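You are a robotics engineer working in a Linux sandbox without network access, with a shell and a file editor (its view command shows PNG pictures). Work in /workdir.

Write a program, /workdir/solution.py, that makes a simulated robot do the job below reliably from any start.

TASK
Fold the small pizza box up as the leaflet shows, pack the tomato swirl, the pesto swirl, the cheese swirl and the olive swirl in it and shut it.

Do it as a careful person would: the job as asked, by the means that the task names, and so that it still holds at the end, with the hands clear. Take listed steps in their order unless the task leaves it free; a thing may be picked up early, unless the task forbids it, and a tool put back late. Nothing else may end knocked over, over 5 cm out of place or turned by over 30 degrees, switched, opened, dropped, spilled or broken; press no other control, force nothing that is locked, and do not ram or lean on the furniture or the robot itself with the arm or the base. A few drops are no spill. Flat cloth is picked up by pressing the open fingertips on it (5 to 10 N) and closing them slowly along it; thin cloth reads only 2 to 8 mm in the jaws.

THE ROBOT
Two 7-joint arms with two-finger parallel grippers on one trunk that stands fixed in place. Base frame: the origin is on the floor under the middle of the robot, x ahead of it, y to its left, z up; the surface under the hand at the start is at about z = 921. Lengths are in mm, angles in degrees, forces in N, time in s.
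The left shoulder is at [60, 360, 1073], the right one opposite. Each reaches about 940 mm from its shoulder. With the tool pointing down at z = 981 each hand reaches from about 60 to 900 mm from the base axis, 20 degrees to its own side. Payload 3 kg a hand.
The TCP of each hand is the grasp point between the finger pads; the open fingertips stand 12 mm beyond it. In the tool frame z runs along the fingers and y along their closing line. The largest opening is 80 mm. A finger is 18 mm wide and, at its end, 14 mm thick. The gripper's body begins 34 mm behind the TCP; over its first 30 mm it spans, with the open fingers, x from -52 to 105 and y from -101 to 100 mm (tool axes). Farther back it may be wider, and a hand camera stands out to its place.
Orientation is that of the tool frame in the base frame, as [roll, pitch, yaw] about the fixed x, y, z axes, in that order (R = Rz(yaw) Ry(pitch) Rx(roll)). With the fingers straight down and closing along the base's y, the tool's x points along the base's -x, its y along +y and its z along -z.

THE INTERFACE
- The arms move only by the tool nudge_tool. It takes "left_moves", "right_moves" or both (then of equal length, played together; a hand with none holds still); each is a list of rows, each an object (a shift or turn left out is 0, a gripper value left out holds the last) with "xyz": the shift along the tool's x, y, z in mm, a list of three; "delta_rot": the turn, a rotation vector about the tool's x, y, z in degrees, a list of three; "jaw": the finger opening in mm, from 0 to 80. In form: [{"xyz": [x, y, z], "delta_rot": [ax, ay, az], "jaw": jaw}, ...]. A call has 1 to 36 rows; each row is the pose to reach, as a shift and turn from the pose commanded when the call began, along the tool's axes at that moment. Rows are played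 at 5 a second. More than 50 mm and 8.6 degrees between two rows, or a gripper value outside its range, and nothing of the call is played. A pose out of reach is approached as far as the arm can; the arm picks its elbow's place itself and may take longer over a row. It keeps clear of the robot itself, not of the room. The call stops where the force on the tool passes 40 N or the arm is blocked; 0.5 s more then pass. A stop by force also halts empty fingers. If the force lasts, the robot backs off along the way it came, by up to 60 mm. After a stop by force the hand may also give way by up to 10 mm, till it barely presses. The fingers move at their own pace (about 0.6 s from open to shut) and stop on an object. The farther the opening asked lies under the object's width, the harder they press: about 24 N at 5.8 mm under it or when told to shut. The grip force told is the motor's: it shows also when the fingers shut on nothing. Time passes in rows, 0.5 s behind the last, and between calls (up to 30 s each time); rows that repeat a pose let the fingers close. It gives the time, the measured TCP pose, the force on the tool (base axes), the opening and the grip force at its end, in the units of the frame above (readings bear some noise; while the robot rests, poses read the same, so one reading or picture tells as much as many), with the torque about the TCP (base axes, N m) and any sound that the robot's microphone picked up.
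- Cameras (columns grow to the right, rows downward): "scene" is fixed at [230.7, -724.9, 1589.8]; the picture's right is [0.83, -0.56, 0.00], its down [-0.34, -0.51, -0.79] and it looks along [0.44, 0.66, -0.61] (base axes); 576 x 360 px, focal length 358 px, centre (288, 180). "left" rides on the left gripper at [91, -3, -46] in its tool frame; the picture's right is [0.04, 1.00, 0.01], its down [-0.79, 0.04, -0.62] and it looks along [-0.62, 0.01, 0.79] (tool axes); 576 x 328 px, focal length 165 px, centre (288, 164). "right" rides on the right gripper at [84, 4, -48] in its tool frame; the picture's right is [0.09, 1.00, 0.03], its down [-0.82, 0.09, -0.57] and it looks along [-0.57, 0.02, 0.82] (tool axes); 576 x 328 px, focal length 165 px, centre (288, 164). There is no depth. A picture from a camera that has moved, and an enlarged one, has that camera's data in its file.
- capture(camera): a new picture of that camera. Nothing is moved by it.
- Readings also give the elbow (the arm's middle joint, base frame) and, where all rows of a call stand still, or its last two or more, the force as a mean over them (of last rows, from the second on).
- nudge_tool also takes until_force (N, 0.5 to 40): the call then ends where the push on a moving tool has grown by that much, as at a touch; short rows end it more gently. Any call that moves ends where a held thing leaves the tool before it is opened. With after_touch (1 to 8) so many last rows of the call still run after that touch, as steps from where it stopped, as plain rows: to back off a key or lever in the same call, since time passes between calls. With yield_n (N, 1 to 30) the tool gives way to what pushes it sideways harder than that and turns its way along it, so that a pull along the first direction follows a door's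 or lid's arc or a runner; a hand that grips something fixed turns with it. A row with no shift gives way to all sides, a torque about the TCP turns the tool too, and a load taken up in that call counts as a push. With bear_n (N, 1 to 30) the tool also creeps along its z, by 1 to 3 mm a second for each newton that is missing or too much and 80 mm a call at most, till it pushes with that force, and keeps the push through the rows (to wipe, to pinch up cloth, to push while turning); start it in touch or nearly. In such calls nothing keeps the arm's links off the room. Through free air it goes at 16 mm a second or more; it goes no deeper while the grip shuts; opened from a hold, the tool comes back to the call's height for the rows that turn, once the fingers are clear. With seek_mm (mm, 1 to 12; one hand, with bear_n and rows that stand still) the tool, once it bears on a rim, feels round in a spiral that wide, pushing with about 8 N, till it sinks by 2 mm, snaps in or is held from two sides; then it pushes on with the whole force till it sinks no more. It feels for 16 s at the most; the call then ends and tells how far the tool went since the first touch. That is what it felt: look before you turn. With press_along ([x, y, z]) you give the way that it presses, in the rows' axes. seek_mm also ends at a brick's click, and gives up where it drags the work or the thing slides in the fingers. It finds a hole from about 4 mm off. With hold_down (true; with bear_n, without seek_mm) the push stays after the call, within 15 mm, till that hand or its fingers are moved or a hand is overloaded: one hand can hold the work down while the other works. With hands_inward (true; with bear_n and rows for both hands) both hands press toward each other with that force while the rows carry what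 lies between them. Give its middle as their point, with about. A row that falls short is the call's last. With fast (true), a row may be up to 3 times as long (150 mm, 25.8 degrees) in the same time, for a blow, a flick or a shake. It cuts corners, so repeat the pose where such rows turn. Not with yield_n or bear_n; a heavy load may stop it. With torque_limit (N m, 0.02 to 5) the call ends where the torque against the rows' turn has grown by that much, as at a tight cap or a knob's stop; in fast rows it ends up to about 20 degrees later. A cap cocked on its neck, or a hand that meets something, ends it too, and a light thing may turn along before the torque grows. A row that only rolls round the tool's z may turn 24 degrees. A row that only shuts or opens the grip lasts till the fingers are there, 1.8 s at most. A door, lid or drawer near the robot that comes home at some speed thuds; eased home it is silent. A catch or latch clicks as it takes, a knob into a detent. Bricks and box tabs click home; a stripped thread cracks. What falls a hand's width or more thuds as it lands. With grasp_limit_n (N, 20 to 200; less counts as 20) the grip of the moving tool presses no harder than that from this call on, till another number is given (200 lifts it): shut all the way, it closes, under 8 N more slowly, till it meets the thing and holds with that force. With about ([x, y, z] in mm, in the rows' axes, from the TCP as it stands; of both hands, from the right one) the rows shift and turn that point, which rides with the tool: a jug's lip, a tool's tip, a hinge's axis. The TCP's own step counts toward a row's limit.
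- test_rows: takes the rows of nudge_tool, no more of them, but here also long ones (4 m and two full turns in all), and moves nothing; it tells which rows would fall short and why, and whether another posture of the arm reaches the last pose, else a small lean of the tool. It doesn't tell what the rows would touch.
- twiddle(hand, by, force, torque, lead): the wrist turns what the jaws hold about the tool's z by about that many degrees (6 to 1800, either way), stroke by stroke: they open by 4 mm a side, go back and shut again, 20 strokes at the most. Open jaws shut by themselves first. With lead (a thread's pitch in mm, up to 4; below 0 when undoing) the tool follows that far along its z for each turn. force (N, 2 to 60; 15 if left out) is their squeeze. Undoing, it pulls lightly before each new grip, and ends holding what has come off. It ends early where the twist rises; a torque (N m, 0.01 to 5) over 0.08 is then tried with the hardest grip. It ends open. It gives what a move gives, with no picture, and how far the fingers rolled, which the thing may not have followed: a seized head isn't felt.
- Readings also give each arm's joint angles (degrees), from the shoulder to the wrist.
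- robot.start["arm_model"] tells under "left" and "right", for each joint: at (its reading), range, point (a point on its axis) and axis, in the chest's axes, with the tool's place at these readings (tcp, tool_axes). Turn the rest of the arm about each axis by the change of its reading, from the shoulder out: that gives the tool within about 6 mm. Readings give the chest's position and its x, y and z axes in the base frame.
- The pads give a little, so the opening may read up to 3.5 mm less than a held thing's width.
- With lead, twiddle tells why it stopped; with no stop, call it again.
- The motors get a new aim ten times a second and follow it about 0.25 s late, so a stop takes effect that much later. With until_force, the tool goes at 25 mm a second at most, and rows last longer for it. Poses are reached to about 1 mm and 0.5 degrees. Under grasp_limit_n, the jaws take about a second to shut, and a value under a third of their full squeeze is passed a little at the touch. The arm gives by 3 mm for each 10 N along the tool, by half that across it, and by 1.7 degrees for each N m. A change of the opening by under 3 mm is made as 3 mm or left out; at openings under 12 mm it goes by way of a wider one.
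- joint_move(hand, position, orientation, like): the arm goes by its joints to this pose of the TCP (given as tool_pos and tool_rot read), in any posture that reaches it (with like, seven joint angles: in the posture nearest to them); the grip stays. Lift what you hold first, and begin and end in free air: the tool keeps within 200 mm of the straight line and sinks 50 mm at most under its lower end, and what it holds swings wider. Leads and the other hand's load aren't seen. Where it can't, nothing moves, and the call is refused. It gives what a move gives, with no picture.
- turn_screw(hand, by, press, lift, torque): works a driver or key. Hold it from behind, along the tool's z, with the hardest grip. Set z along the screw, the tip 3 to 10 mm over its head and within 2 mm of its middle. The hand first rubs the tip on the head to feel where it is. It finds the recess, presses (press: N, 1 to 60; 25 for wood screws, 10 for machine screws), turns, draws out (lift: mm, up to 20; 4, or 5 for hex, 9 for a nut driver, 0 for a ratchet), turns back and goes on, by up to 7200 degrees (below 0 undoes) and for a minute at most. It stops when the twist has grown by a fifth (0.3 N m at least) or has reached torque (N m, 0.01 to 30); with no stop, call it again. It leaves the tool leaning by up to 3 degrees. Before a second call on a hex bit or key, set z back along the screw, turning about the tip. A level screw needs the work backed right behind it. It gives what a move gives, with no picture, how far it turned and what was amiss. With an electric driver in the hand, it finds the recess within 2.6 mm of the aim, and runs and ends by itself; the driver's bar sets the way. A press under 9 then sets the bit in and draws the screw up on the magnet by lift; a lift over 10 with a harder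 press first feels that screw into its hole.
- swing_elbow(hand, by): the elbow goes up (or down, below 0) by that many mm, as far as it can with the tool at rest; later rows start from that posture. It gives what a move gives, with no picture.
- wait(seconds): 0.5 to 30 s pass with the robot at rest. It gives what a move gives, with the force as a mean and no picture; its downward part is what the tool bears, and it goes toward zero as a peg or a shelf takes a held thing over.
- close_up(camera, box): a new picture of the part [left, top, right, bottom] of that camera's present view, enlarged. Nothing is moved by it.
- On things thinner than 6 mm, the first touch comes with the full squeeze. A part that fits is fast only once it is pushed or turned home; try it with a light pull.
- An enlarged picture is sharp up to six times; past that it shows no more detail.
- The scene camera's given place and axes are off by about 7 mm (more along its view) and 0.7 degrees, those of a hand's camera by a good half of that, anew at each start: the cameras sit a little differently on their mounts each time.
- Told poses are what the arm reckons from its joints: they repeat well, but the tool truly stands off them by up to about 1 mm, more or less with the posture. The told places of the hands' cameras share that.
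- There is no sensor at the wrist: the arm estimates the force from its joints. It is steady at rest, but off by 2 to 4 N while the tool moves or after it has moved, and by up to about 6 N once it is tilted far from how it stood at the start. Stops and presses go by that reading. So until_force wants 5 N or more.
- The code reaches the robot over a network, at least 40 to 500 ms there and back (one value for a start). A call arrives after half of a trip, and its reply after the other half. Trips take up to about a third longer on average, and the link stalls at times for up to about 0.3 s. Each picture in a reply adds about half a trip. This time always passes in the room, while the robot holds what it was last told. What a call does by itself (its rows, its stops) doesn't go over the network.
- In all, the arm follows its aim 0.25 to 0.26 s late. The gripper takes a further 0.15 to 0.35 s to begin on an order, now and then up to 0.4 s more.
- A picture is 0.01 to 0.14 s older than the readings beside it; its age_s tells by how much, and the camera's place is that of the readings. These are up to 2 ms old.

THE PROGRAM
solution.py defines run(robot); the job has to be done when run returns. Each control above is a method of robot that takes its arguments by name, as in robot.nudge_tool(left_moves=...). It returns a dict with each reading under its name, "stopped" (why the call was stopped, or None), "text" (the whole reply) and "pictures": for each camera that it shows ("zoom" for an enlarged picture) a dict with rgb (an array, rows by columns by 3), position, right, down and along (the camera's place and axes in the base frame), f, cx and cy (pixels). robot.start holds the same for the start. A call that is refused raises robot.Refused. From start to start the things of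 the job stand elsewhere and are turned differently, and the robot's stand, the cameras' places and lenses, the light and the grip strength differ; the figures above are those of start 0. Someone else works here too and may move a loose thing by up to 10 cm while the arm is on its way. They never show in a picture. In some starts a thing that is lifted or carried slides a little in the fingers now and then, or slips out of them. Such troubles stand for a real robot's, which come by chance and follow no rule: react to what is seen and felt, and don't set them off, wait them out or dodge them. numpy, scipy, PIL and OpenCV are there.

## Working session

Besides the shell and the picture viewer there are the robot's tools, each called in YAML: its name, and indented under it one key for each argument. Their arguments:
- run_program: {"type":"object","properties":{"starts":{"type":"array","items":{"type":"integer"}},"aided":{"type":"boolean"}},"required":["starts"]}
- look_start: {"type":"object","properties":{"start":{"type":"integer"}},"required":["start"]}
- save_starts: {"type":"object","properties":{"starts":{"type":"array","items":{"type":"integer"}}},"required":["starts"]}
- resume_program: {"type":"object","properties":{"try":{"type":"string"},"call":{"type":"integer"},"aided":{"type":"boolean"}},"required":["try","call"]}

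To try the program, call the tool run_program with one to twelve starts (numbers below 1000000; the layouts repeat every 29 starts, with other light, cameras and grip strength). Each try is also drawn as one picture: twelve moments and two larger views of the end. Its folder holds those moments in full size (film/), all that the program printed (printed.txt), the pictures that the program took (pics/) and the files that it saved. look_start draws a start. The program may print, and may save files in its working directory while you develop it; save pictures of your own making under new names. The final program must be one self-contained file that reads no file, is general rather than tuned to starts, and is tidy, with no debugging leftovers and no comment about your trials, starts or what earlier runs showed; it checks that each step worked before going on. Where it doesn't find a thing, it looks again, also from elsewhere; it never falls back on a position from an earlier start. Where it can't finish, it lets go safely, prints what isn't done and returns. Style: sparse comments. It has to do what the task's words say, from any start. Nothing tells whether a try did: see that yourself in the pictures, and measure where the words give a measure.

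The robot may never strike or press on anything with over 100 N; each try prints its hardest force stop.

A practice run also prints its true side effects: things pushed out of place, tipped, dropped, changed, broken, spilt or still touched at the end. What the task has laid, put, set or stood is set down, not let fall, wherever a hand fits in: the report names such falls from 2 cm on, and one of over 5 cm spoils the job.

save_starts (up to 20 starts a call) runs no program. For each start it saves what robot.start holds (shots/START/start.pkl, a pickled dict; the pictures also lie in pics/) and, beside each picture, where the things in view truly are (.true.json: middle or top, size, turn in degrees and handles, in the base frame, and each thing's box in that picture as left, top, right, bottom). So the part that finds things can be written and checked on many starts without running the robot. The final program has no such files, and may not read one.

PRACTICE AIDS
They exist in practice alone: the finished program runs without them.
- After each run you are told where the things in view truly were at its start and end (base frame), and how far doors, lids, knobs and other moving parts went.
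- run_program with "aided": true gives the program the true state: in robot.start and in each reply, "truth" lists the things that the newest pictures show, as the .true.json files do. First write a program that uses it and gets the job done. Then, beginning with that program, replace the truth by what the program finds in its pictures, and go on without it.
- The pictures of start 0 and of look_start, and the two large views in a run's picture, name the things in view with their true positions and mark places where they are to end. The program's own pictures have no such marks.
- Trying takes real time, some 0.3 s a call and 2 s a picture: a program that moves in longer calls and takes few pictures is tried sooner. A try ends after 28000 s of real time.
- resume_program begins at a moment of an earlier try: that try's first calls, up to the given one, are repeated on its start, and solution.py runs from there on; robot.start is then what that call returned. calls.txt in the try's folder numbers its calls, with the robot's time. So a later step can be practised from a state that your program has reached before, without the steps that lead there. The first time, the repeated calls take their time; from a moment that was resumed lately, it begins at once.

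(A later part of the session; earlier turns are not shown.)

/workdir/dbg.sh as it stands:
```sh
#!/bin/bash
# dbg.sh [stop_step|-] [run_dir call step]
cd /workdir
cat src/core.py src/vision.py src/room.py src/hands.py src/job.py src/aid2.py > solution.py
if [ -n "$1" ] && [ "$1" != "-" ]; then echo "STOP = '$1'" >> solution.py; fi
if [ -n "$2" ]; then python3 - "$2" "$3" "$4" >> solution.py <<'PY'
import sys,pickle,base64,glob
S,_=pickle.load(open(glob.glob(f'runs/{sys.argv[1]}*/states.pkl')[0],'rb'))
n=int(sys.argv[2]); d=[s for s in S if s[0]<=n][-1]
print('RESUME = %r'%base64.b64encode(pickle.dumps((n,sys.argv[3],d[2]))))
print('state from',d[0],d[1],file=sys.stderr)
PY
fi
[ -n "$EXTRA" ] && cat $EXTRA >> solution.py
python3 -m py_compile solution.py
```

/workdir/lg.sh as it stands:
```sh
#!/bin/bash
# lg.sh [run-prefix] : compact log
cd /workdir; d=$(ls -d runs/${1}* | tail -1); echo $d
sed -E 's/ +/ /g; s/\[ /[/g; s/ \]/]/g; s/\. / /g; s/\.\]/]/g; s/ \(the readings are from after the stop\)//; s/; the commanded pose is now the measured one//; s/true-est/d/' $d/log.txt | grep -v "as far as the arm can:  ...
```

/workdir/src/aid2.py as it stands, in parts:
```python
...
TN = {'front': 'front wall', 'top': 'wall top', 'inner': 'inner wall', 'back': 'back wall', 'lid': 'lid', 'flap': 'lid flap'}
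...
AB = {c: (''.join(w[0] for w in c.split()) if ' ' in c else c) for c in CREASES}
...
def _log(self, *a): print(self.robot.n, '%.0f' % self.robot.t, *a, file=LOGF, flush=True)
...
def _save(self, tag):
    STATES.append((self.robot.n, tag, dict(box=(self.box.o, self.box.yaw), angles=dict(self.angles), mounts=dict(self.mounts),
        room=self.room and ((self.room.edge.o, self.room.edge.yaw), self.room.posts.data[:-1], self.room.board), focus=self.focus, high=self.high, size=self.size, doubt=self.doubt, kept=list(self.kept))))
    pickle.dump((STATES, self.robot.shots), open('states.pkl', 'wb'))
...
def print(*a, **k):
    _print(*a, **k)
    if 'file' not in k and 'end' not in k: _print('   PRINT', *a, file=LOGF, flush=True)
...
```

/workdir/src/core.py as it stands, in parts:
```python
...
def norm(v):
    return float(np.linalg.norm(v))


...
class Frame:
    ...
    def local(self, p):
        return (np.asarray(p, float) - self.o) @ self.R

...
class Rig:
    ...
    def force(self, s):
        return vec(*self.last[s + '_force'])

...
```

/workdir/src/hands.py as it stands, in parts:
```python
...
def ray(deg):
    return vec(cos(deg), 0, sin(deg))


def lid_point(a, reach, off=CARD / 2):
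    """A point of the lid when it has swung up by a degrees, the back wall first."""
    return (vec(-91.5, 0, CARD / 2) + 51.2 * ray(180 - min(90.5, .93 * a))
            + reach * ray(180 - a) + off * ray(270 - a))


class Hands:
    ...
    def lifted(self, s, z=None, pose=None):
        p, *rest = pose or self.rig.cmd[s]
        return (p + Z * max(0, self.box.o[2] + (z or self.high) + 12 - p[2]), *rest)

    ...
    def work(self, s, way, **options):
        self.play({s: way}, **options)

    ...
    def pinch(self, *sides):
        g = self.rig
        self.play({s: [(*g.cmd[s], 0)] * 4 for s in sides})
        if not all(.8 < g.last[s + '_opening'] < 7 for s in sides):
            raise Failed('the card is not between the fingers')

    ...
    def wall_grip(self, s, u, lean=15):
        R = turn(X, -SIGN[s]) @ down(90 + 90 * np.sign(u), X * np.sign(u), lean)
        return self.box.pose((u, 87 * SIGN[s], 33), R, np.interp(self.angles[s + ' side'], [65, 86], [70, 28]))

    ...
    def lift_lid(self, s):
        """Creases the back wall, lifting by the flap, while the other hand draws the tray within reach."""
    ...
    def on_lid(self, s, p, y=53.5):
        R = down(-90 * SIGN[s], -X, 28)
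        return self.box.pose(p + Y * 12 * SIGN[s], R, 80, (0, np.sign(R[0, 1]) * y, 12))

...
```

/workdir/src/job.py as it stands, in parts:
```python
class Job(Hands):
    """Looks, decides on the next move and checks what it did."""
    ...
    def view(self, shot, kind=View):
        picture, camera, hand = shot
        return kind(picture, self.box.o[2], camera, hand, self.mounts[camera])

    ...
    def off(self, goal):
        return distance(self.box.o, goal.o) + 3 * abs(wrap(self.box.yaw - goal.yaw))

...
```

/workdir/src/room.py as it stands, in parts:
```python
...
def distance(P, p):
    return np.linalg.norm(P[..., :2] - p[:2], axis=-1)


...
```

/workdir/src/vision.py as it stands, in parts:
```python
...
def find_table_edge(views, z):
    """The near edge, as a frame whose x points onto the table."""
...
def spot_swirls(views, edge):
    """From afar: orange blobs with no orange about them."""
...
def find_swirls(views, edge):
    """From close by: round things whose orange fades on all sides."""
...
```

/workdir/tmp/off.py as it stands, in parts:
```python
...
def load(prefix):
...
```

View /workdir/runs/093_start2935/film.png

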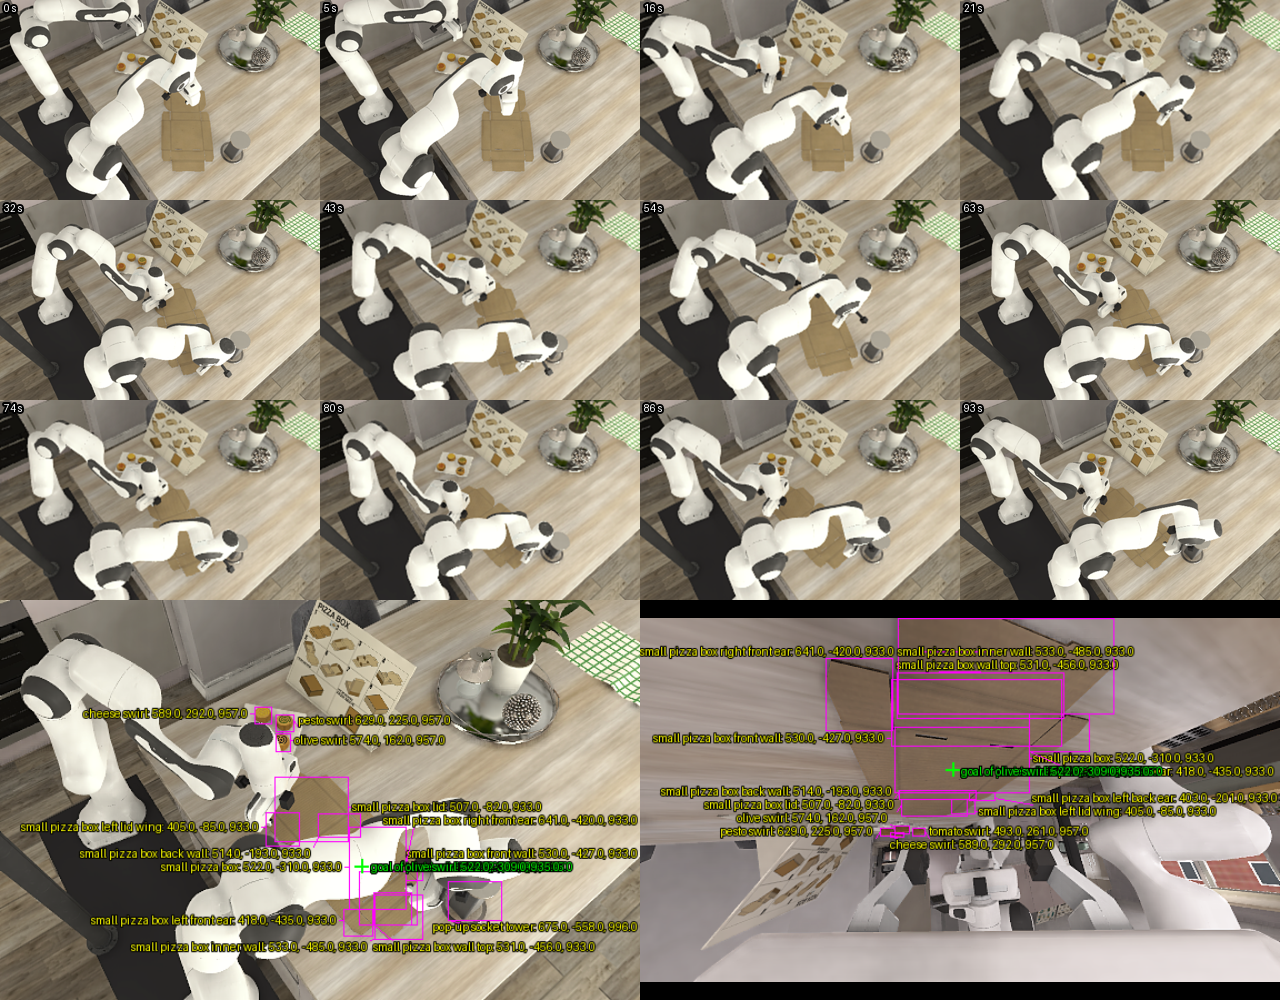

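```bash
cd /workdir && cat src/vision.py; cat tmp/off.py
```

```text
# The blank, flat, in the box's frame: parent panel, a point of the crease, the way out from it, corners.
def strip(u0, v0, u1, v1=None):
    return [(u0, v0), (u0, -v0), (u1, -(v1 or v0)), (u1, v1 or v0)]


CARD = 3.2
PANELS = {
    'base': (None, (0, 0), X, strip(-91.5, 86.5, 91.5)),
    'front': ('base', (91.5, 0), X, strip(91.5, 87.5, 142.5)),
    'top': ('front', (142.5, 0), X, strip(142.5, 87.5, 149.6, 83.5)),
    'inner': ('top', (149.6, 0), X, strip(149.6, 83.5, 199.5, 81)),
    'back': ('base', (-91.5, 0), -X, strip(-91.5, 87, -142.7)),
    'lid': ('back', (-142.7, 0), -X, strip(-142.7, 82.2, -315.8)),
    'flap': ('lid', (-315.8, 0), -X, strip(-315.8, 77, -357.5, 66))}
for _s, _k in SIGN.items():
    for _name, _parent, _at, _out, _corners in (
            ('side', 'base', (0, 86.5), Y * _k, [(88.3, 86.5), (88.3, 137.5), (-88.3, 137.5), (-88.3, 86.5)]),
            ('front ear', _s + ' side', (88.3, 0), X,
             [(88.3, 89.5), (148, 89.5), (148, 126), (128, 135.5), (88.3, 135.5)]),
            ('back ear', _s + ' side', (-88.3, 0), -X,
             [(-88.3, 89.5), (-146.3, 89.5), (-146.3, 126), (-126, 135.5), (-88.3, 135.5)]),
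            ('wing', 'lid', (0, 82.2), Y * _k,
             [(-149, 82.2), (-151, 93), (-172, 113), (-196, 124.5), (-291.5, 124.5), (-308.5, 82.2)])):
        PANELS[_s + ' ' + _name] = (_parent, vec(*_at) * (1, _k), _out, np.array(_corners) * (1, _k))
CREASES = list(PANELS)[1:]
SLABS = {name: np.array([(u, v, z) for z in (0, CARD) for u, v in p[3]]) for name, p in PANELS.items()}


def folded(angles):
    """The corners of each panel with the creases at these angles."""
    place = {'base': (np.eye(3), np.zeros(3))}
    for name, a in zip(CREASES, angles):
        parent, at, out, _ = PANELS[name]
        (R, t), Q, p = place[parent], turn((out[1], -out[0], 0), a), vec(*at, CARD / 2)
        place[name] = (R @ Q, t + R @ (p - Q @ p))
    return [SLABS[name] @ R.T + t for name, (R, t) in place.items()]


def bun(x, y, foot, width, height):
    round_ = np.arange(0, 360, 20)
    return np.vstack([np.c_[x + r * width * cos(round_), y + r * width * sin(round_), 0 * round_ + foot + z * height]
                      for z, r in ((0, .43), (.2, .485), (.45, .5), (.75, .475), (1, .39))])


def lookup(image, px, outside=0):
    flat = np.clip(px.reshape(-1, 2), -9, 9999).astype(np.float32) - .5
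    n = len(flat)
    flat = np.pad(flat, ((0, 2048 - n % 2048), (0, 0))).reshape(-1, 2048, 2)
    return cv2.remap(image, flat, None, cv2.INTER_LINEAR, borderValue=outside).ravel()[:n].reshape(px.shape[:-1])


def grid(*axes):
    return np.stack(np.meshgrid(*axes, indexing='ij'), -1).reshape(-1, len(axes)).astype(float)


class View:
    """A picture, with maps of what the fingers leave open and of what is yellower than the table."""

    def __init__(self, picture, table_z, side=None, hand=None, mount=np.zeros(6)):
        self.side, self.mount = side, mount
        self.eye = vec(*picture['position'])
        self.axes = np.array([picture[k] for k in ('right', 'down', 'along')], float)
        self.f, self.centre = picture['f'], vec(picture['cx'], picture['cy'])
        self.rgb = cv2.GaussianBlur(np.asarray(picture['rgb'], np.float32), (0, 0), .8)
        warm, blue = self.rgb[..., :2].mean(2), self.rgb[..., 2]
        self.open = np.ones(blue.shape, np.float32)
        if hand:
            p, R, jaw = hand
            for k in (1, -1):
                finger = np.vstack([grid((-13, 13), (-4, 19), (-6, 16)), grid((-18, 18), (-4, 32), (-36,))])
                self.hide(p + (finger + Y * jaw / 2) * (1, k, 1) @ R.T)
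            self.open[-30:] = 0
        px = self.project(grid(np.arange(360, 900, 12), np.arange(-550, 450, 12), (table_z,)))
        px = px[lookup(self.open, px) > .99]
        tint = np.log((warm + 10) / (blue + 10))
        tints, greys = (lookup(tint, px), lookup(warm, px)) if len(px) > 50 else (tint.ravel(), warm.ravel())
        table = tints < np.percentile(tints, 25) + .15
        self.tint = tint - np.float32(np.median(tints[table]))
        self.light = warm / np.float32(np.median(greys[table]))
        self.yellow = np.clip((self.tint - .09) / .12, 0, 1)
        sure = (self.tint > .2) & (self.open > 0)
        self.blue = blue - warm * np.float32(np.median(blue[sure] / warm[sure]) if sure.any() else .6)

    @property
    def vote(self):
        return (2 * self.yellow - 1) * self.open

    def hide(self, body):
        cv2.fillConvexPoly(self.open, cv2.convexHull(self.project(body).astype(np.int32)), 0)

    def project(self, P, mount=None):
        m = self.mount if mount is None else mount
        q = (P - self.eye) @ (Rot.from_rotvec(m[3:], degrees=True).as_matrix() @ self.axes).T + m[:3]
        return np.where(q[..., 2:] > 8, self.centre + self.f * q[..., :2] / np.maximum(q[..., 2:], 8), -1e5)

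    def outline(self, bodies):
        """Points (two corner numbers and a share) and normals on the joint outline of convex bodies."""
        found, hulls, first = [np.zeros((0, 7))], [], 0
        for px in bodies:
            if px.min() > -1e4:
                a = cv2.convexHull(px.astype(np.float32), returnPoints=False)[:, 0]
                b = np.roll(a, -1)
                d = px[b] - px[a]
                length = np.linalg.norm(d, axis=1) + 1e-9
                normal = np.c_[d[:, 1], -d[:, 0]] / length[:, None]
                hulls.append((normal, (normal * px[a]).sum(1)))
                for i, j, n, count in zip(a, b, normal, np.minimum(np.round(length / 3), 60).astype(int)):
                    t = (np.arange(count)[:, None] + .5) / max(count, 1)
                    found.append(np.c_[np.tile((first + i, first + j, *n), (count, 1)), t, px[i] + t * (px[j] - px[i])])
            first += len(px)
        found = np.vstack(found)
        normal, px = found[:, 2:4], found[:, 5:]

        def covered(by):
            return sum((((px + by * normal) @ n.T < c).all(1) for n, c in hulls), np.zeros(len(px))) > 0

        keep = ~covered(.5) & ~covered(2) & ~covered(4) & covered(-2.5)
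        keep &= (lookup(self.open, px + 4 * normal) > .99) & (lookup(self.open, px - 4 * normal) > .99)
        return found[keep, 0].astype(int), found[keep, 1].astype(int), found[keep, 4:5], normal[keep]

    def edges(self, px, normal, reach):
        """How far along each normal the yellow ends; nan where it doesn't."""
        t = np.arange(-reach - 2.5, reach + 2.6, .25)
        line = px[:, None] + t[:, None] * normal[:, None]
        across = normal[:, None, ::-1] * (1, -1)
        blue = sum(lookup(self.blue, line + k * across) for k in (-1, 0, 1))
        tint = sum(lookup(self.tint, line + k * across) for k in (-1, 0, 1)) / 3
        inside, outside = tint[:, :-20], tint[:, 20:]
        step = (blue[:, 14:-6] - blue[:, 6:-14]) * (inside > .13) * (outside < np.minimum(.2, inside - .08))
        return peaks(t[10:-10], step)

    def agreement(self, bodies):
        mask = np.zeros(self.vote.shape, np.uint8)
        for px in map(self.project, bodies):
            if px.min() > -1e4:
                cv2.fillConvexPoly(mask, cv2.convexHull((px * 8 - 4).astype(np.int32)), 1, shift=3)
        return float((self.vote * mask).sum())


class PastryView(View):
    """Pastry is told from card, too, by the strength of its orange."""

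    def __init__(self, *args):
        super().__init__(*args)
        table = np.median(self.rgb[(np.abs(self.tint) < .05) & (np.abs(self.light - 1) < .3)], axis=0)
        orange = np.maximum((self.rgb / table) @ np.float32((1, -.5, -.5)), -.03)
        self.orange = cv2.morphologyEx(orange, cv2.MORPH_CLOSE, np.ones((5, 5))) + np.float32(.1)

    def edges(self, px, normal, reach):
        t = np.arange(-reach - 2.5, reach + 2.6, .25)
        orange = lookup(self.orange, px[:, None] + t[:, None] * normal[:, None])
        inside, outside = orange[:, :-20], orange[:, 20:]
        return peaks(t[10:-10], (orange[:, 6:-14] - orange[:, 14:-6]) * (inside > 1.1 * outside + .04))


def peaks(t, steps):
    best = steps.argmax(1)
    return np.where((steps.max(1) > 0) & (best > 0) & (best < len(t) - 1), t[best], np.nan)


def fit_outline(views, shape, guess, spread, reaches=(9, 6, 4, 2.5, 2.5), mounts=lambda q, view: None):
    """Fits shape(q) to the yellow outline. Gives q, its errors and, per view, the share of outline that matches."""
    guess, spread = vec(*guess, 0), vec(*spread, .4)
    q, free = guess.copy(), np.flatnonzero(spread)
    for reach in reaches:
        bodies = shape(q[:-1])
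        cuts = np.cumsum([len(b) for b in bodies])[:-1]
        nudged = [q] + [q + .01 * spread * (np.arange(len(q)) == i) for i in free[:-1]]
        corners = [np.vstack(shape(p[:-1])) for p in nudged]
        rows, gaps, match = [], [], []
        for view in views:
            px = np.array([view.project(c, mounts(p, view)) for c, p in zip(corners, nudged)])
            i, j, t, normal = view.outline(np.split(px[0], cuts))
            px = px[:, i] + t * (px[:, j] - px[:, i])
            gap = view.edges(px[0], normal, reach) - q[-1]
            ok = np.isfinite(gap)
            rows.append(np.c_[((px[1:] - px[0]) * normal).sum(2).T * 100, np.full(len(i), spread[-1])][ok])
            gaps.append(gap[ok])
            match.append((np.abs(gap[ok]) < 1.5).sum() / max(len(gap), 20))
        J, gap, prior = np.vstack(rows), np.concatenate(gaps), (guess - q)[free] / spread[free]
        step = np.zeros(len(free))
        for width in np.geomspace(reach, max(.6, reach / 6), 6):
            W = J.T / (1 + ((gap - J @ step) / width) ** 2)
            H = W @ J + np.eye(len(free))
            step = np.linalg.solve(H, W @ gap + prior)
        q[free] += step * spread[free]
    error = np.zeros(len(q))
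    error[free] = np.sqrt(np.diag(np.linalg.inv(H))) * spread[free]
    return q[:-1], error[:-1], np.array(match)


def best_place(views, bodies, z, xs, ys, yaws):
    """The place at which most of the box falls on yellow."""
    spots = np.vstack([(b[:len(b) // 2] - b.mean(0)) * k + b.mean(0) for b in bodies for k in (.8, .4)])
    shifts = grid(xs, ys, (z,))
    score = np.array([sum(lookup(v.vote, v.project(shifts[:, None] + spots @ turn(Z, yaw).T)).mean(1) for v in views)
                      for yaw in yaws])
    i, j = np.unravel_index(score.argmax(), score.shape)
    return Frame(shifts[j], yaws[i])


def mean_seen(views, image, P, least=1):
    """The mean of a map over the views that show each point; 0 where too few do."""
    seen = [(lookup(v.open, v.project(P)) > .99, lookup(image(v).astype(np.float32), v.project(P))) for v in views]
    count = sum(ok for ok, _ in seen)
    return sum(ok * value for ok, value in seen) / np.maximum(count, 1) * (count >= least)


def find_table_edge(views, z):
    """The near edge, as a frame whose x points onto the table."""
    lines, ys = grid(np.arange(120, 440, 4), np.arange(-12, 12.1, .75)), np.arange(-600, 500, 12)
    P = np.stack(np.broadcast_arrays(lines[:, :1] - ys * np.tan(np.radians(lines[:, 1:])), ys, z), -1)
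    score = 0
    for v in views:
        on, off = v.project(P + 7 * X), v.project(P - 7 * X)
        inside = lookup(v.light, on)
        plain = (lookup(v.vote, on) < -.5) & (lookup(v.vote, off) < 0) & (inside > .65)
        score += (np.clip(inside - lookup(v.light, off), 0, .25) * plain).sum(1)
    x, yaw = lines[score.argmax()]
    return Frame((x, 0, z), yaw)


def find_posts(views, edge):
    """Spots where something dark stands on the table."""
    P = edge.world(grid(np.arange(60, 620, 10), np.arange(-760, 100, 10), (0,)))
    dark = [mean_seen(views, lambda v: v.light < .68, P + Z * h, 2) for h in (25, 45, 65)]
    return P[np.mean(dark, axis=0) > .7, :2]


def over_table(edge, z):
    xs, ys = np.arange(0, 580, 3), np.arange(-500, 660, 3)
    return edge.world(grid(xs, ys, (z,))).reshape(len(xs), len(ys), 3)


def summits(P, score, least):
    found = []
    while len(found) < 4 and score.max() > least:
        found.append(P[np.unravel_index(score.argmax(), score.shape)])
        score[np.linalg.norm(P - found[-1], axis=2) < 42] = 0
    return np.reshape(found, (-1, 3))


def spot_swirls(views, edge):
    """From afar: orange blobs with no orange about them."""
    P = over_table(edge, 25)
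    orange = mean_seen(views, lambda v: np.clip((v.tint - .39) / .12, 0, 1), P).astype(np.float32)
    r = np.hypot(*np.mgrid[-16:17, -16:17]) * 3
    disc, ring = r < 21, (r > 35) & (r < 48)
    return summits(P, cv2.filter2D(orange, -1, disc / disc.sum() - ring / ring.sum()), .45)


def find_swirls(views, edge):
    """From close by: round things whose orange fades on all sides."""
    P, score, seen = over_table(edge, 21), 0, 0
    for view in views:
        px = view.project(P)
        shown = lookup(view.open, px) > .99
        orange = np.log(lookup(view.orange, px, 1))
        for a in range(0, 360, 20):
            ring = [np.roll(orange, (-round(r * cos(a)), -round(r * sin(a))), (0, 1)) for r in (6, 7.5, 9.5, 11.5)]
            score += np.clip(np.maximum(ring[0] - ring[2], ring[1] - ring[3]) / .3, -1, 1) * shown / 18
        seen += shown
    return summits(P, cv2.blur(score / np.maximum(seen, 2), (3, 3)), .72)
import pickle,sys,time,glob,json,re
from PIL import Image
for f in ['core','vision','room','hands','job']: exec(open(f'/workdir/src/{f}.py').read())
np.set_printoptions(precision=1,suppress=True,linewidth=220)
Hands.note=lambda *a,**k:None
class R0: start=pickle.load(open('/workdir/shots/26/start.pkl','rb'))
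def readpic(f):
    j=json.load(open(f.replace('.png','.json'))); j=j.get('camera',j) if isinstance(j.get('camera'),dict) else j
    return dict(j,rgb=np.array(Image.open(f).convert('RGB')))
def load(prefix):
    d=sorted(glob.glob(f'/workdir/runs/{prefix}*'))[-1]; S,sh=pickle.load(open(d+'/states.pkl','rb'))
    fs=sorted([f for f in glob.glob(d+'/pics/*.png') if 'zoom' not in f],key=lambda f:int(f.split('/')[-1].split('_')[0]))
    cams=[f.split('_')[-1][:-4] for f in fs]; want=[x[1] for x in sh]
    o=max(i for i in range(0,5) if cams[i:i+len(want)]==want)
    shots={}; T={}
    for f,(n,c,r,t) in zip(fs[o:],sh):
        hand=(vec(*r[c+'_tool_pos']),Rot.from_euler('xyz',r[c+'_tool_rot'],degrees=True).as_matrix(),r[c+'_opening']) if c in SIDES else None
        shots[n]=(f,c,hand); T[n]=t
    def job(n):
        j=Job(R0); x=dict([s for s in S if s[0]<=n][-1][2]); x['box']=Frame(*x['box']); r=x['room']; x['room']=r and Room(Frame(*r[0]),r[1],r[2]); j.__dict__.update(x); return j
    return job,lambda n:(readpic(shots[n][0]),*shots[n][1:]),T,shots
def overlay(views,bodies,k=3,pad=12):
    out=[]
    for v in views:
        im=cv2.resize(np.clip(v.rgb*1.4,0,255).astype(np.uint8),None,fx=k,fy=k,interpolation=cv2.INTER_CUBIC)
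        px=[v.project(b) for b in bodies]; i,j,t,n=v.outline(px); A=np.vstack(px); P=A[i]+t*(A[j]-A[i]); gap=v.edges(P,n,3)
        for p,g in zip(P,gap): cv2.circle(im,tuple((p*k).astype(int).tolist()),1,(0,255,0) if abs(g)<1.5 else (255,0,255),-1)
        lo=np.maximum(P.min(0)-pad,0).astype(int)*k; hi=(P.max(0)+pad).astype(int)*k; out.append(im[lo[1]:hi[1],lo[0]:hi[0]])
    H=max(o.shape[0] for o in out); Image.fromarray(np.hstack([np.pad(o,((0,H-o.shape[0]),(0,4),(0,0))) for o in out])).save('/workdir/tmp/v.png')
```

```bash
cd /workdir
cat > tmp/s1.py <<'E'
exec(open('/workdir/tmp/off.py').read())
rows=[]
for r in sys.argv[1:]:
    job,shot,T,shots=load(r); ns=sorted(shots)[:5]
    ims=[np.array(Image.open(shots[n][0]).convert('RGB').resize((461,262))) for n in ns]
    rows+= [np.hstack(ims[:3]),np.hstack(ims[3:]+[0*ims[0]])]
Image.fromarray(np.vstack(rows)).save('/workdir/tmp/v.png')
E
python3 tmp/s1.py 093_start2935 093_start2955; grep -l "survey" runs/*/log.txt | wc -l; grep -h " survey" runs/0[789]*/log.txt | cut -c1-120 | head -30
```

```text
18
7 5    survey 0.9 [348.   0. 921.] [738.9 309.3 946. ] 119.0 [971.8 138.9]
7 6    survey 0.7 [204.   0. 921.] [569.2 340.4 946. ] 169.0 [ 823.2 -353.5]
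7 5    survey 0.8 [240.   0. 921.] [620.3  43.3 946. ] 3.0 [ 600.9 -640.3]
7 5    survey 0.7 [320.   0. 921.] [807.6 240.8 946. ] 1.0 [    0. -2000.]
21 36    survey 0.7 [204.   0. 921.] [569.2 340.4 946. ] 169.0 [ 823.2 -353.5]
7 5    survey 0.8 [352.   0. 921.] [739.  303.6 946. ] 88.0 [ 963.5 -417.4]
7 6    survey 0.8 [360.   0. 921.] [744.6 148.1 946. ] 3.0 [ 706.  -563.4]
7 5    survey 0.8 [220.   0. 921.] [579.9 242.  946. ] 1.0 [    0. -2000.]
7 5    survey 0.8 [248.   0. 921.] [704.1 144.4 946. ] 27.0 [ 667.5 -528.2]
7 6    survey 0.7 [336.   0. 921.] [809.6 266.2 946. ] 67.0 [ 802.7 -450.3]
7 5    survey 0.8 [284.   0. 921.] [725.8 148.  946. ] 1.0 [    0. -2000.]
7 5    survey 0.8 [252.   0. 921.] [627.2 197.9 946. ] 1.0 [    0. -2000.]
7 5    survey 0.6 [208.   0. 921.] [661.8 270.8 946. ] 16.0 [ 458.3 -653.8]
7 4    survey 0.6 [212.   0. 921.] [625.6  89.7 946. ] 1.0 [    0. -2000.]
7 5    survey 0.8 [244.   0. 921.] [622.9  44.2 946. ] 2.0 [ 604.9 -640.3]
7 5    survey 0.7 [252.   0. 921.] [615.7 161.4 946. ] 56.0 [ 710.5 -500.8]
```

View /workdir/tmp/v.png

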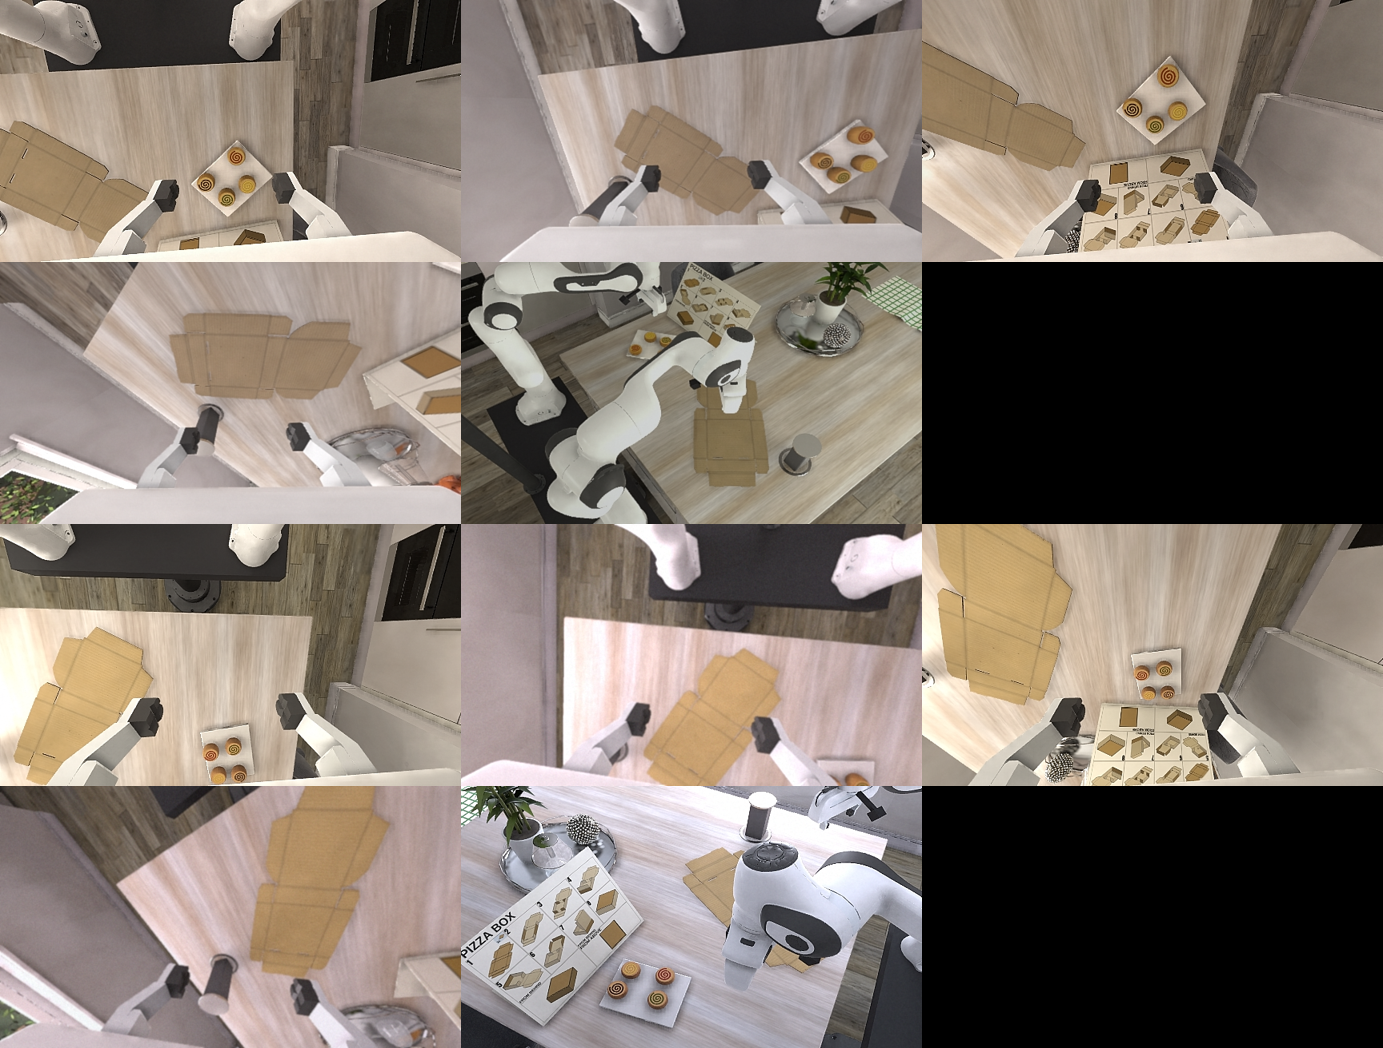

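```bash
cd /workdir && cat > tmp/s2.py <<'E'
exec(open('/workdir/tmp/off.py').read())
for d in sorted(glob.glob('runs/079*')+glob.glob('runs/093*')):
    r=d.split('/')[1]; job,shot,T,shots=load(r); ns=sorted(shots)[:4]; j=job(0); TT={}
    for n in sorted(shots)[:5]: TT.update(T[n])
    S=np.array([t['centre'] for k,t in TT.items() if 'swirl' in k])
    V=[j.view(shot(n)) for n in ns]; e=find_table_edge(V,921); a=spot_swirls(V,e)
    PV=[j.view(shot(n),PastryView) for n in ns[::2]]
    import builtins
    _s=summits
    def summits(P,score,least):
        global SC
        sc=score.copy(); SC=[]; F=[]
        for _ in range(6):
            F.append(P[np.unravel_index(sc.argmax(), sc.shape)]); SC.append(sc.max()); sc[np.linalg.norm(P - F[-1], axis=2) < 42] = 0
        return np.array(F)
    b=find_swirls(PV,e); summits=_s
    print(r[-4:],[int(distance(S,p).min()) for p in a],' '.join('%d:%.2f'%(distance(S,p).min(),s) for p,s in zip(b,SC)), e.local(S).round()[:,0].max(), e.local(TT['pop-up socket tower']['centre']).round()[:2] if 'pop-up socket tower' in TT else None, e.local(S.mean(0)).round()[:2])
E
python3 tmp/s2.py
```

```text
2903 [10, 11, 10, 14] 19:0.99 11:0.99 14:0.98 16:0.98 440:0.64 96:0.63 476.0 None [416. 255.]
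2912 [6, 8, 5, 7] 2:1.00 2:1.00 4:1.00 466:0.61 156:0.60 183:0.59 441.0 [ 459. -454.] [388. 304.]
2920 [6, 0, 4, 3] 21:0.98 7:0.76 200:0.63 331:0.59 70:0.55 196:0.52 434.0 None [372.  73.]
2926 [11, 6, 4, 5] 84:0.66 493:0.63 91:0.59 460:0.55 375:0.55 300:0.54 523.0 [ 460. -504.] [471. 261.]
2932 [14, 6, 10, 6] 17:1.00 18:0.99 9:0.79 441:0.62 95:0.62 198:0.61 472.0 None [412. 255.]
2933 [5, 5, 2, 4] 6:1.00 6:1.00 7:1.00 9:1.00 547:0.65 547:0.62 422.0 None [367. 196.]
2935 [11, 17, 12, 2] 9:1.00 16:0.99 12:0.98 17:0.98 326:0.58 113:0.58 412.0 None [354. 230.]
2938 [5, 7, 7, 10] 11:1.00 19:1.00 19:1.00 18:0.77 595:0.63 620:0.60 497.0 None [434. 183.]
2940 [20, 7, 9, 4] 18:0.94 442:0.64 583:0.64 19:0.50 24:0.49 24:0.49 516.0 None [457. 274.]
2945 [6, 9, 6, 1] 12:1.00 17:0.99 13:0.89 5:0.75 481:0.61 337:0.61 489.0 None [436. 148.]
2946 [4, 7, 4, 4] 6:1.00 7:1.00 6:1.00 8:1.00 493:0.62 348:0.58 405.0 [ 453. -512.] [362. 230.]
2947 [0, 4, 1, 2] 4:1.00 4:1.00 4:1.00 2:1.00 351:0.61 399:0.55 475.0 [ 444. -483.] [424. 319.]
2948 [7, 8, 5, 2] 15:0.99 16:0.99 23:0.96 314:0.62 283:0.57 72:0.52 482.0 None [411.  88.]
2949 [3, 5, 7, 7] 15:0.74 195:0.60 7:0.56 66:0.55 14:0.50 20:0.50 431.0 None [368.  73.]
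2951 [1, 4, 3, 0] 3:1.00 3:1.00 3:1.00 2:1.00 403:0.60 289:0.59 407.0 None [357. 179.]
2955 [4, 6, 7] 3:1.00 4:1.00 99:0.60 547:0.59 488:0.59 107:0.59 522.0 [ 450. -510.] [471. 254.]
```

```bash
cd /workdir
grep -h -E " lifted .*back [0-9]{2} |  over \|" runs/079*/log.txt runs/093*/log.txt | sed -E 's/.*(lifted|over).*(back [0-9]+ (lid [0-9]+)?).*/\1 \2/' | tr '\n' ';'
cat > tmp/x9.py <<'E'

def run(robot):
    self = Job(robot); g = self.rig; s, t = 'left', 'right'; self.focus, self.high = 0, 220
    def rec(a):
        F = g.force(s) @ self.box.R
        self.robot.capture(camera='scene'); T = self.robot.fresh
        _log(self, a, F.round(1), *['%s %.0f' % (AB[c], T[TN[c]]['now']) for c in ('back', 'lid', 'right back ear', 'left back ear') if TN[c] in T])
    self.lift_lid(s); rec('free')
    self.work(t, [(*g.cmd[t], 28)] * 5 + [self.wall_grip(t, 62, 33)], mm=20)
    self.pinch(t)
    self.work(s, [self.lifted(s, 240), self.on_lid(s, (-325, 0, 265)), self.on_lid(s, (-325, 0, 95))], mm=35)
    _save(self, 'behind'); rec('behind')
    for A in ((30, 35, 40, 45), (50, 55, 60)):
        self.work(s, [self.on_lid(s, lid_point(a, 173) - 14 * ray(118)) for a in A], mm=22); rec(A[-1])
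    for a0 in range(65, 120, 9):
        self.work(s, [self.on_lid(s, lid_point(a, np.interp(a, [75, 92, 108, 125], [158, 140, 135, 86]))) for a in range(a0, a0 + 9, 3)], mm=22); rec(a0 + 6)
E
EXTRA=tmp/x9.py ./dbg.sh - 093_start2947 443 shut
```

```text
lifted back 91 lid 10;over back 91 lid 45;lifted back 91 lid 10;over back 91 lid 44;lifted back 91 lid 10;over back 91 lid 44;lifted back 91 lid 10;over back 91 lid 45;lifted back 91 lid 10;over back 91 lid 44;lifted back 91 lid 10;over back 91 lid 45;lifted back 86 lid 10;over back 32 lid 104;over back 31 lid 110;over back 31 lid 111;over back 31 lid 111;state from 443 swing_lid
```

resume_program:
  try: "093_start2947"
  call: 443
  aided: true

```text
start 2947: the program ran to its end; ended at 1056 s after 31 calls; force stops 0; side effects: bake box lid is still touched; bake box left side is still touched; picture: runs/096_start2947/film.png
truly, at the start (base frame, mm): small pizza box middle [477.0, -269.0, 927.0], turned 83.0 degrees; tomato swirl middle [717.0, 299.0, 949.0], turned 61.0 degrees; small pizza box inside top [475.0, -269.0, 929.0], turned 83.0 degrees; pesto swirl middle [674.0, 194.0, 949.0], turned 66.0 degrees; cheese swirl middle [614.0, 245.0, 949.0], turned -60.0 degrees; olive swirl middle [648.0, 352.0, 949.0], turned 108.0 degrees; small pizza box right front ear middle [606.0, -171.0, 927.0], turned to -0.0 degrees (shut 90.0, open 0.0); small pizza box inner wall middle [650.0, -289.0, 927.0], turned to 0.0 degrees (shut 90.0, open 0.0); small pizza box wall top middle [622.0, -285.0, 927.0], turned to -0.0 degrees (shut 90.0, open 0.0); small pizza box front wall middle [594.0, -282.0, 927.0], turned to -0.0 degrees (shut 90.0, open 0.0); small pizza box right side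 middle [490.0, -157.0, 927.0], turned to -0.0 degrees (shut 90.0, open 0.0); small pizza box left front ear middle [581.0, -394.0, 927.0], turned to -0.0 degrees (shut 90.0, open 0.0); small serving board middle [670.0, 275.0, 932.0], turned -126.0 degrees; small pizza box left side middle [464.0, -380.0, 927.0], turned to -0.0 degrees (shut 90.0, open 0.0); small pizza box back wall middle [360.0, -256.0, 927.0], turned to -0.0 degrees (shut 90.0, open 0.0); pop-up socket tower middle [599.0, -527.0, 990.0], slid to 160.0 (shut 0.0, open -6.0)
truly, at the end (base frame, mm): small pizza box middle [507.0, -216.0, 927.0], turned 48.0 degrees; tomato swirl middle [554.0, -215.0, 940.0], turned 71.0 degrees; pesto swirl middle [509.0, -264.0, 940.0], turned 85.0 degrees; cheese swirl middle [461.0, -222.0, 940.0], turned -46.0 degrees; olive swirl middle [505.0, -175.0, 940.0], turned 112.0 degrees; small pizza box lid middle [472.0, -185.0, 1053.0], turned to 29.5 degrees (shut 90.0, open 0.0); small pizza box left side middle [450.0, -281.0, 953.0], turned to 89.3 degrees (shut 90.0, open 0.0); small pizza box back wall middle [439.0, -156.0, 953.0], turned to 90.7 degrees (shut 90.0, open 0.0); small pizza box inner wall middle [571.0, -272.0, 953.0], turned to 87.9 degrees (shut 90.0, open 0.0); small pizza box wall top middle [574.0, -275.0, 978.0], turned to 91.3 degrees (shut 90.0, open 0.0); small pizza box front wall middle [576.0, -277.0, 953.0], turned to 89.4 degrees (shut 90.0, open 0.0); small pizza box right lid wing middle [539.0, -137.0, 1046.0], turned to 96.0 degrees (shut 90.0, open 0.0); small pizza box left lid wing middle [433.0, -257.0, 1046.0], turned to 95.8 degrees (shut 90.0, open 0.0); small pizza box right front ear middle [612.0, -232.0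, 953.0], turned to 89.6 degrees (shut 90.0, open 0.0); small pizza box right side middle [565.0, -151.0, 953.0], turned to 89.3 degrees (shut 90.0, open 0.0); small pizza box lid flap middle [520.0, -227.0, 1129.0], turned to 57.2 degrees (shut 90.0, open 0.0)
truly, parts that move: small pizza box right front ear turns from 90 (shut) to 0 (open) degrees: -0 at the start, -5.4 to 150.4 on the way, 89.6 at the end; small pizza box inner wall turns from 90 (shut) to 0 (open) degrees: 0 at the start, -0.1 to 100 on the way, 87.9 at the end; small pizza box wall top turns from 90 (shut) to 0 (open) degrees: -0 at the start, -0.2 to 98.3 on the way, 91.3 at the end; small pizza box front wall turns from 90 (shut) to 0 (open) degrees: -0 at the start, -0 to 90.5 on the way, 89.4 at the end; small pizza box right side turns from 90 (shut) to 0 (open) degrees: -0 at the start, -0 to 137.2 on the way, 89.3 at the end; small pizza box left front ear turns from 90 (shut) to 0 (open) degrees: -0 at the start, -7.8 to 147.2 on the way, 89.6 at the end; small pizza box left side turns from 90 (shut) to 0 (open) degrees: -0 at the start, -0 to 138.3 on the way, 89.3 at the end; small pizza box back wall turns from 90 (shut) to 0 (open) degrees: -0 at the start, -0.9 to 90.7 on the way, 90.7 at the end
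```

```bash
cd /workdir && ./lg.sh 096 160
```

```text
runs/096_start2947
449 1026 lifted | r [-115.3 -87.3 33] F [0 3 1] j2.8 | d [-128.7 -0.2 0.2] -0.7 tilt 1 front 89 top 91 inner 88 back 90 lid 8 flap 33 lw 96 rs 89 rbe 96 rw 96
452 1032 free [-0 0.6 1.1] back 38 lid -0 rbe 96
456 1040 behind [1 -1.7 1.8] back 35 lid -1 rbe 96
458 1042 45 [-1.7 -2 -0.7] lid -0 rbe 96
460 1044 60 [0.3 -0.2 -0.2] lid 2 rbe 96
462 1045 71 [-2 -1 0.4] lid 3 rbe 96
464 1047 80 [-2.6 -2 -0.3] lid 4 rbe 96
466 1048 89 [-2 -2.1 -0.6] lid 5 rbe 96
468 1050 98 [-1.2 -1.6 0] lid 6 rbe 96
470 1052 107 [-1.8 -2.2 0.6] back 91 lid 13 rbe 96
472 1054 116 [-1.8 0 1.8] back 91 lid 21 lbe 98
474 1056 125 [0.2 -0.8 4.1] back 91 lid 30 rbe 96 lbe 98
```

```bash
cd /workdir && sed -n '444,458p' runs/093_start2947/calls.txt | cut -c1-200; grep -h -E " lifted .*back [0-9]{2} " runs/079*/log.txt runs/093*/log.txt | sed -E 's/ +/ /g' | cut -c1-230; grep -E "back ear|lbe|rbe" runs/093_start2947/log.txt | sed -E 's/ +/ /g' | grep -E "SEEN|push" | head -8 | cut -c1-200
```

```text
444 1010.8 s nudge_tool
445 1012.7 s nudge_tool
446 1014.8 s nudge_tool
447 1021.4 s nudge_tool
448 1027.1 s wait
449 1027.3 s capture
450 1030.9 s nudge_tool
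451 1033.4 s nudge_tool
452 1036.6 s nudge_tool
453 1038.5 s nudge_tool
454 1041.6 s nudge_tool
455 1049.1 s nudge_tool
456 1049.3 s capture
457 1052.6 s nudge_tool
458 1054.5 s nudge_tool
541 1290 lifted | r [-111.8 -86.2 35.5] F [6. 0. 4.] j2.9 | true-est [-142.3 1.2 -0.4] -0.6 tilt 3 front 89 top 90 inner 89 back 91 lid 10 flap 28 lw 103 rs 89 rbe 95 rw 97
428 942 lifted | r [-114.8 -86.9 33.6] F [2. 1. 5.] j3.0 | true-est [-140.4 0.3 0.1] -0.5 tilt 1 front 89 top 91 inner 89 back 91 lid 10 flap 30 lw 96 rs 89 rbe 94 rw 94
408 1058 lifted | r [-111.1 -86.5 35.3] F [ 3. -3. 7.] j2.9 | true-est [-141.4 1. -0.3] -0.5 tilt 3 front 89 top 90 inner 89 back 91 lid 10 flap 28 lw 94 rs 89 rbe 96 rw 95
452 1121 lifted | r [-113.8 -86.6 34.4] F [ 3. -0. 5.] j2.7 | true-est [-140. 0.3 -0.7] -0.4 tilt 1 front 89 top 89 inner 90 back 91 lid 10 flap 30 lw 94 rs 89 rbe 94 rw 94
402 884 lifted | r [-113.1 -86.4 34.3] F [ 1. -0. 4.] j2.7 | true-est [-138.5 0.7 0.1] -0.4 tilt 1 front 90 top 80 inner 99 back 91 lid 10 flap 31 lw 96 rs 89 rbe 96 rw 95
471 1036 lifted | r [-114. -87. 34.] F [1. 2. 4.] j2.7 | true-est [-139.1 -0.2 -0.4] -0.2 tilt 1 front 90 top 79 inner 100 back 91 lid 10 flap 30 lw 101 rs 89 rbe 95 rw 96
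449 1027 lifted | r [-114.8 -86.9 32.4] F [-1. 0. 0.] j2.8 | true-est [-117.4 -0. 0.2] -0.2 tilt 1 front 89 top 91 inner 88 back 86 lid 10 flap 36 lw 96 rs 89 rbe 96 rw 96
206 487 >> push_ear left -1 0 169 left back ear
217 526 SEEN 0.89 [458.9 -69.4 925.8] -34.4 true-est [2.1 0.7 0.2] -0.3 ls 72/79 *lbe 104/100
217 526 >> push_ear right -1 0 167 right back ear
230 564 SEEN 0.90 [459.5 -69.6 925.8] -34.3 true-est [1.9 0.9 0.2] -0.2 ls 74/80 lbe 104/100 *rbe 104/97
245 597 SEEN 0.87 [457. -68.4 925.8] -34.0 true-est [2.7 0.6 0.2] -0.2 *front 46/46 ls 73/80 lbe 104/100 rbe 104/97
308 749 SEEN 0.97 [ 563. -118.9 925.8] -44.2 true-est [0.7 0.6 0.2] 0.2 top 26/91 *flap 19/20 rbe 101/96
319 780 SEEN 0.97 [ 563.1 -118.9 925.8] -44.2 true-est [0.6 0.5 0.2] 0.1 top 27/91 *flap 69/69 rbe 101/96
330 805 SEEN 0.99 [ 563.1 -119.2 925.8] -44.1 true-est [0.7 0.7 0.2] 0.1 top 27/91 *lw 93/96 rbe 101/96
```

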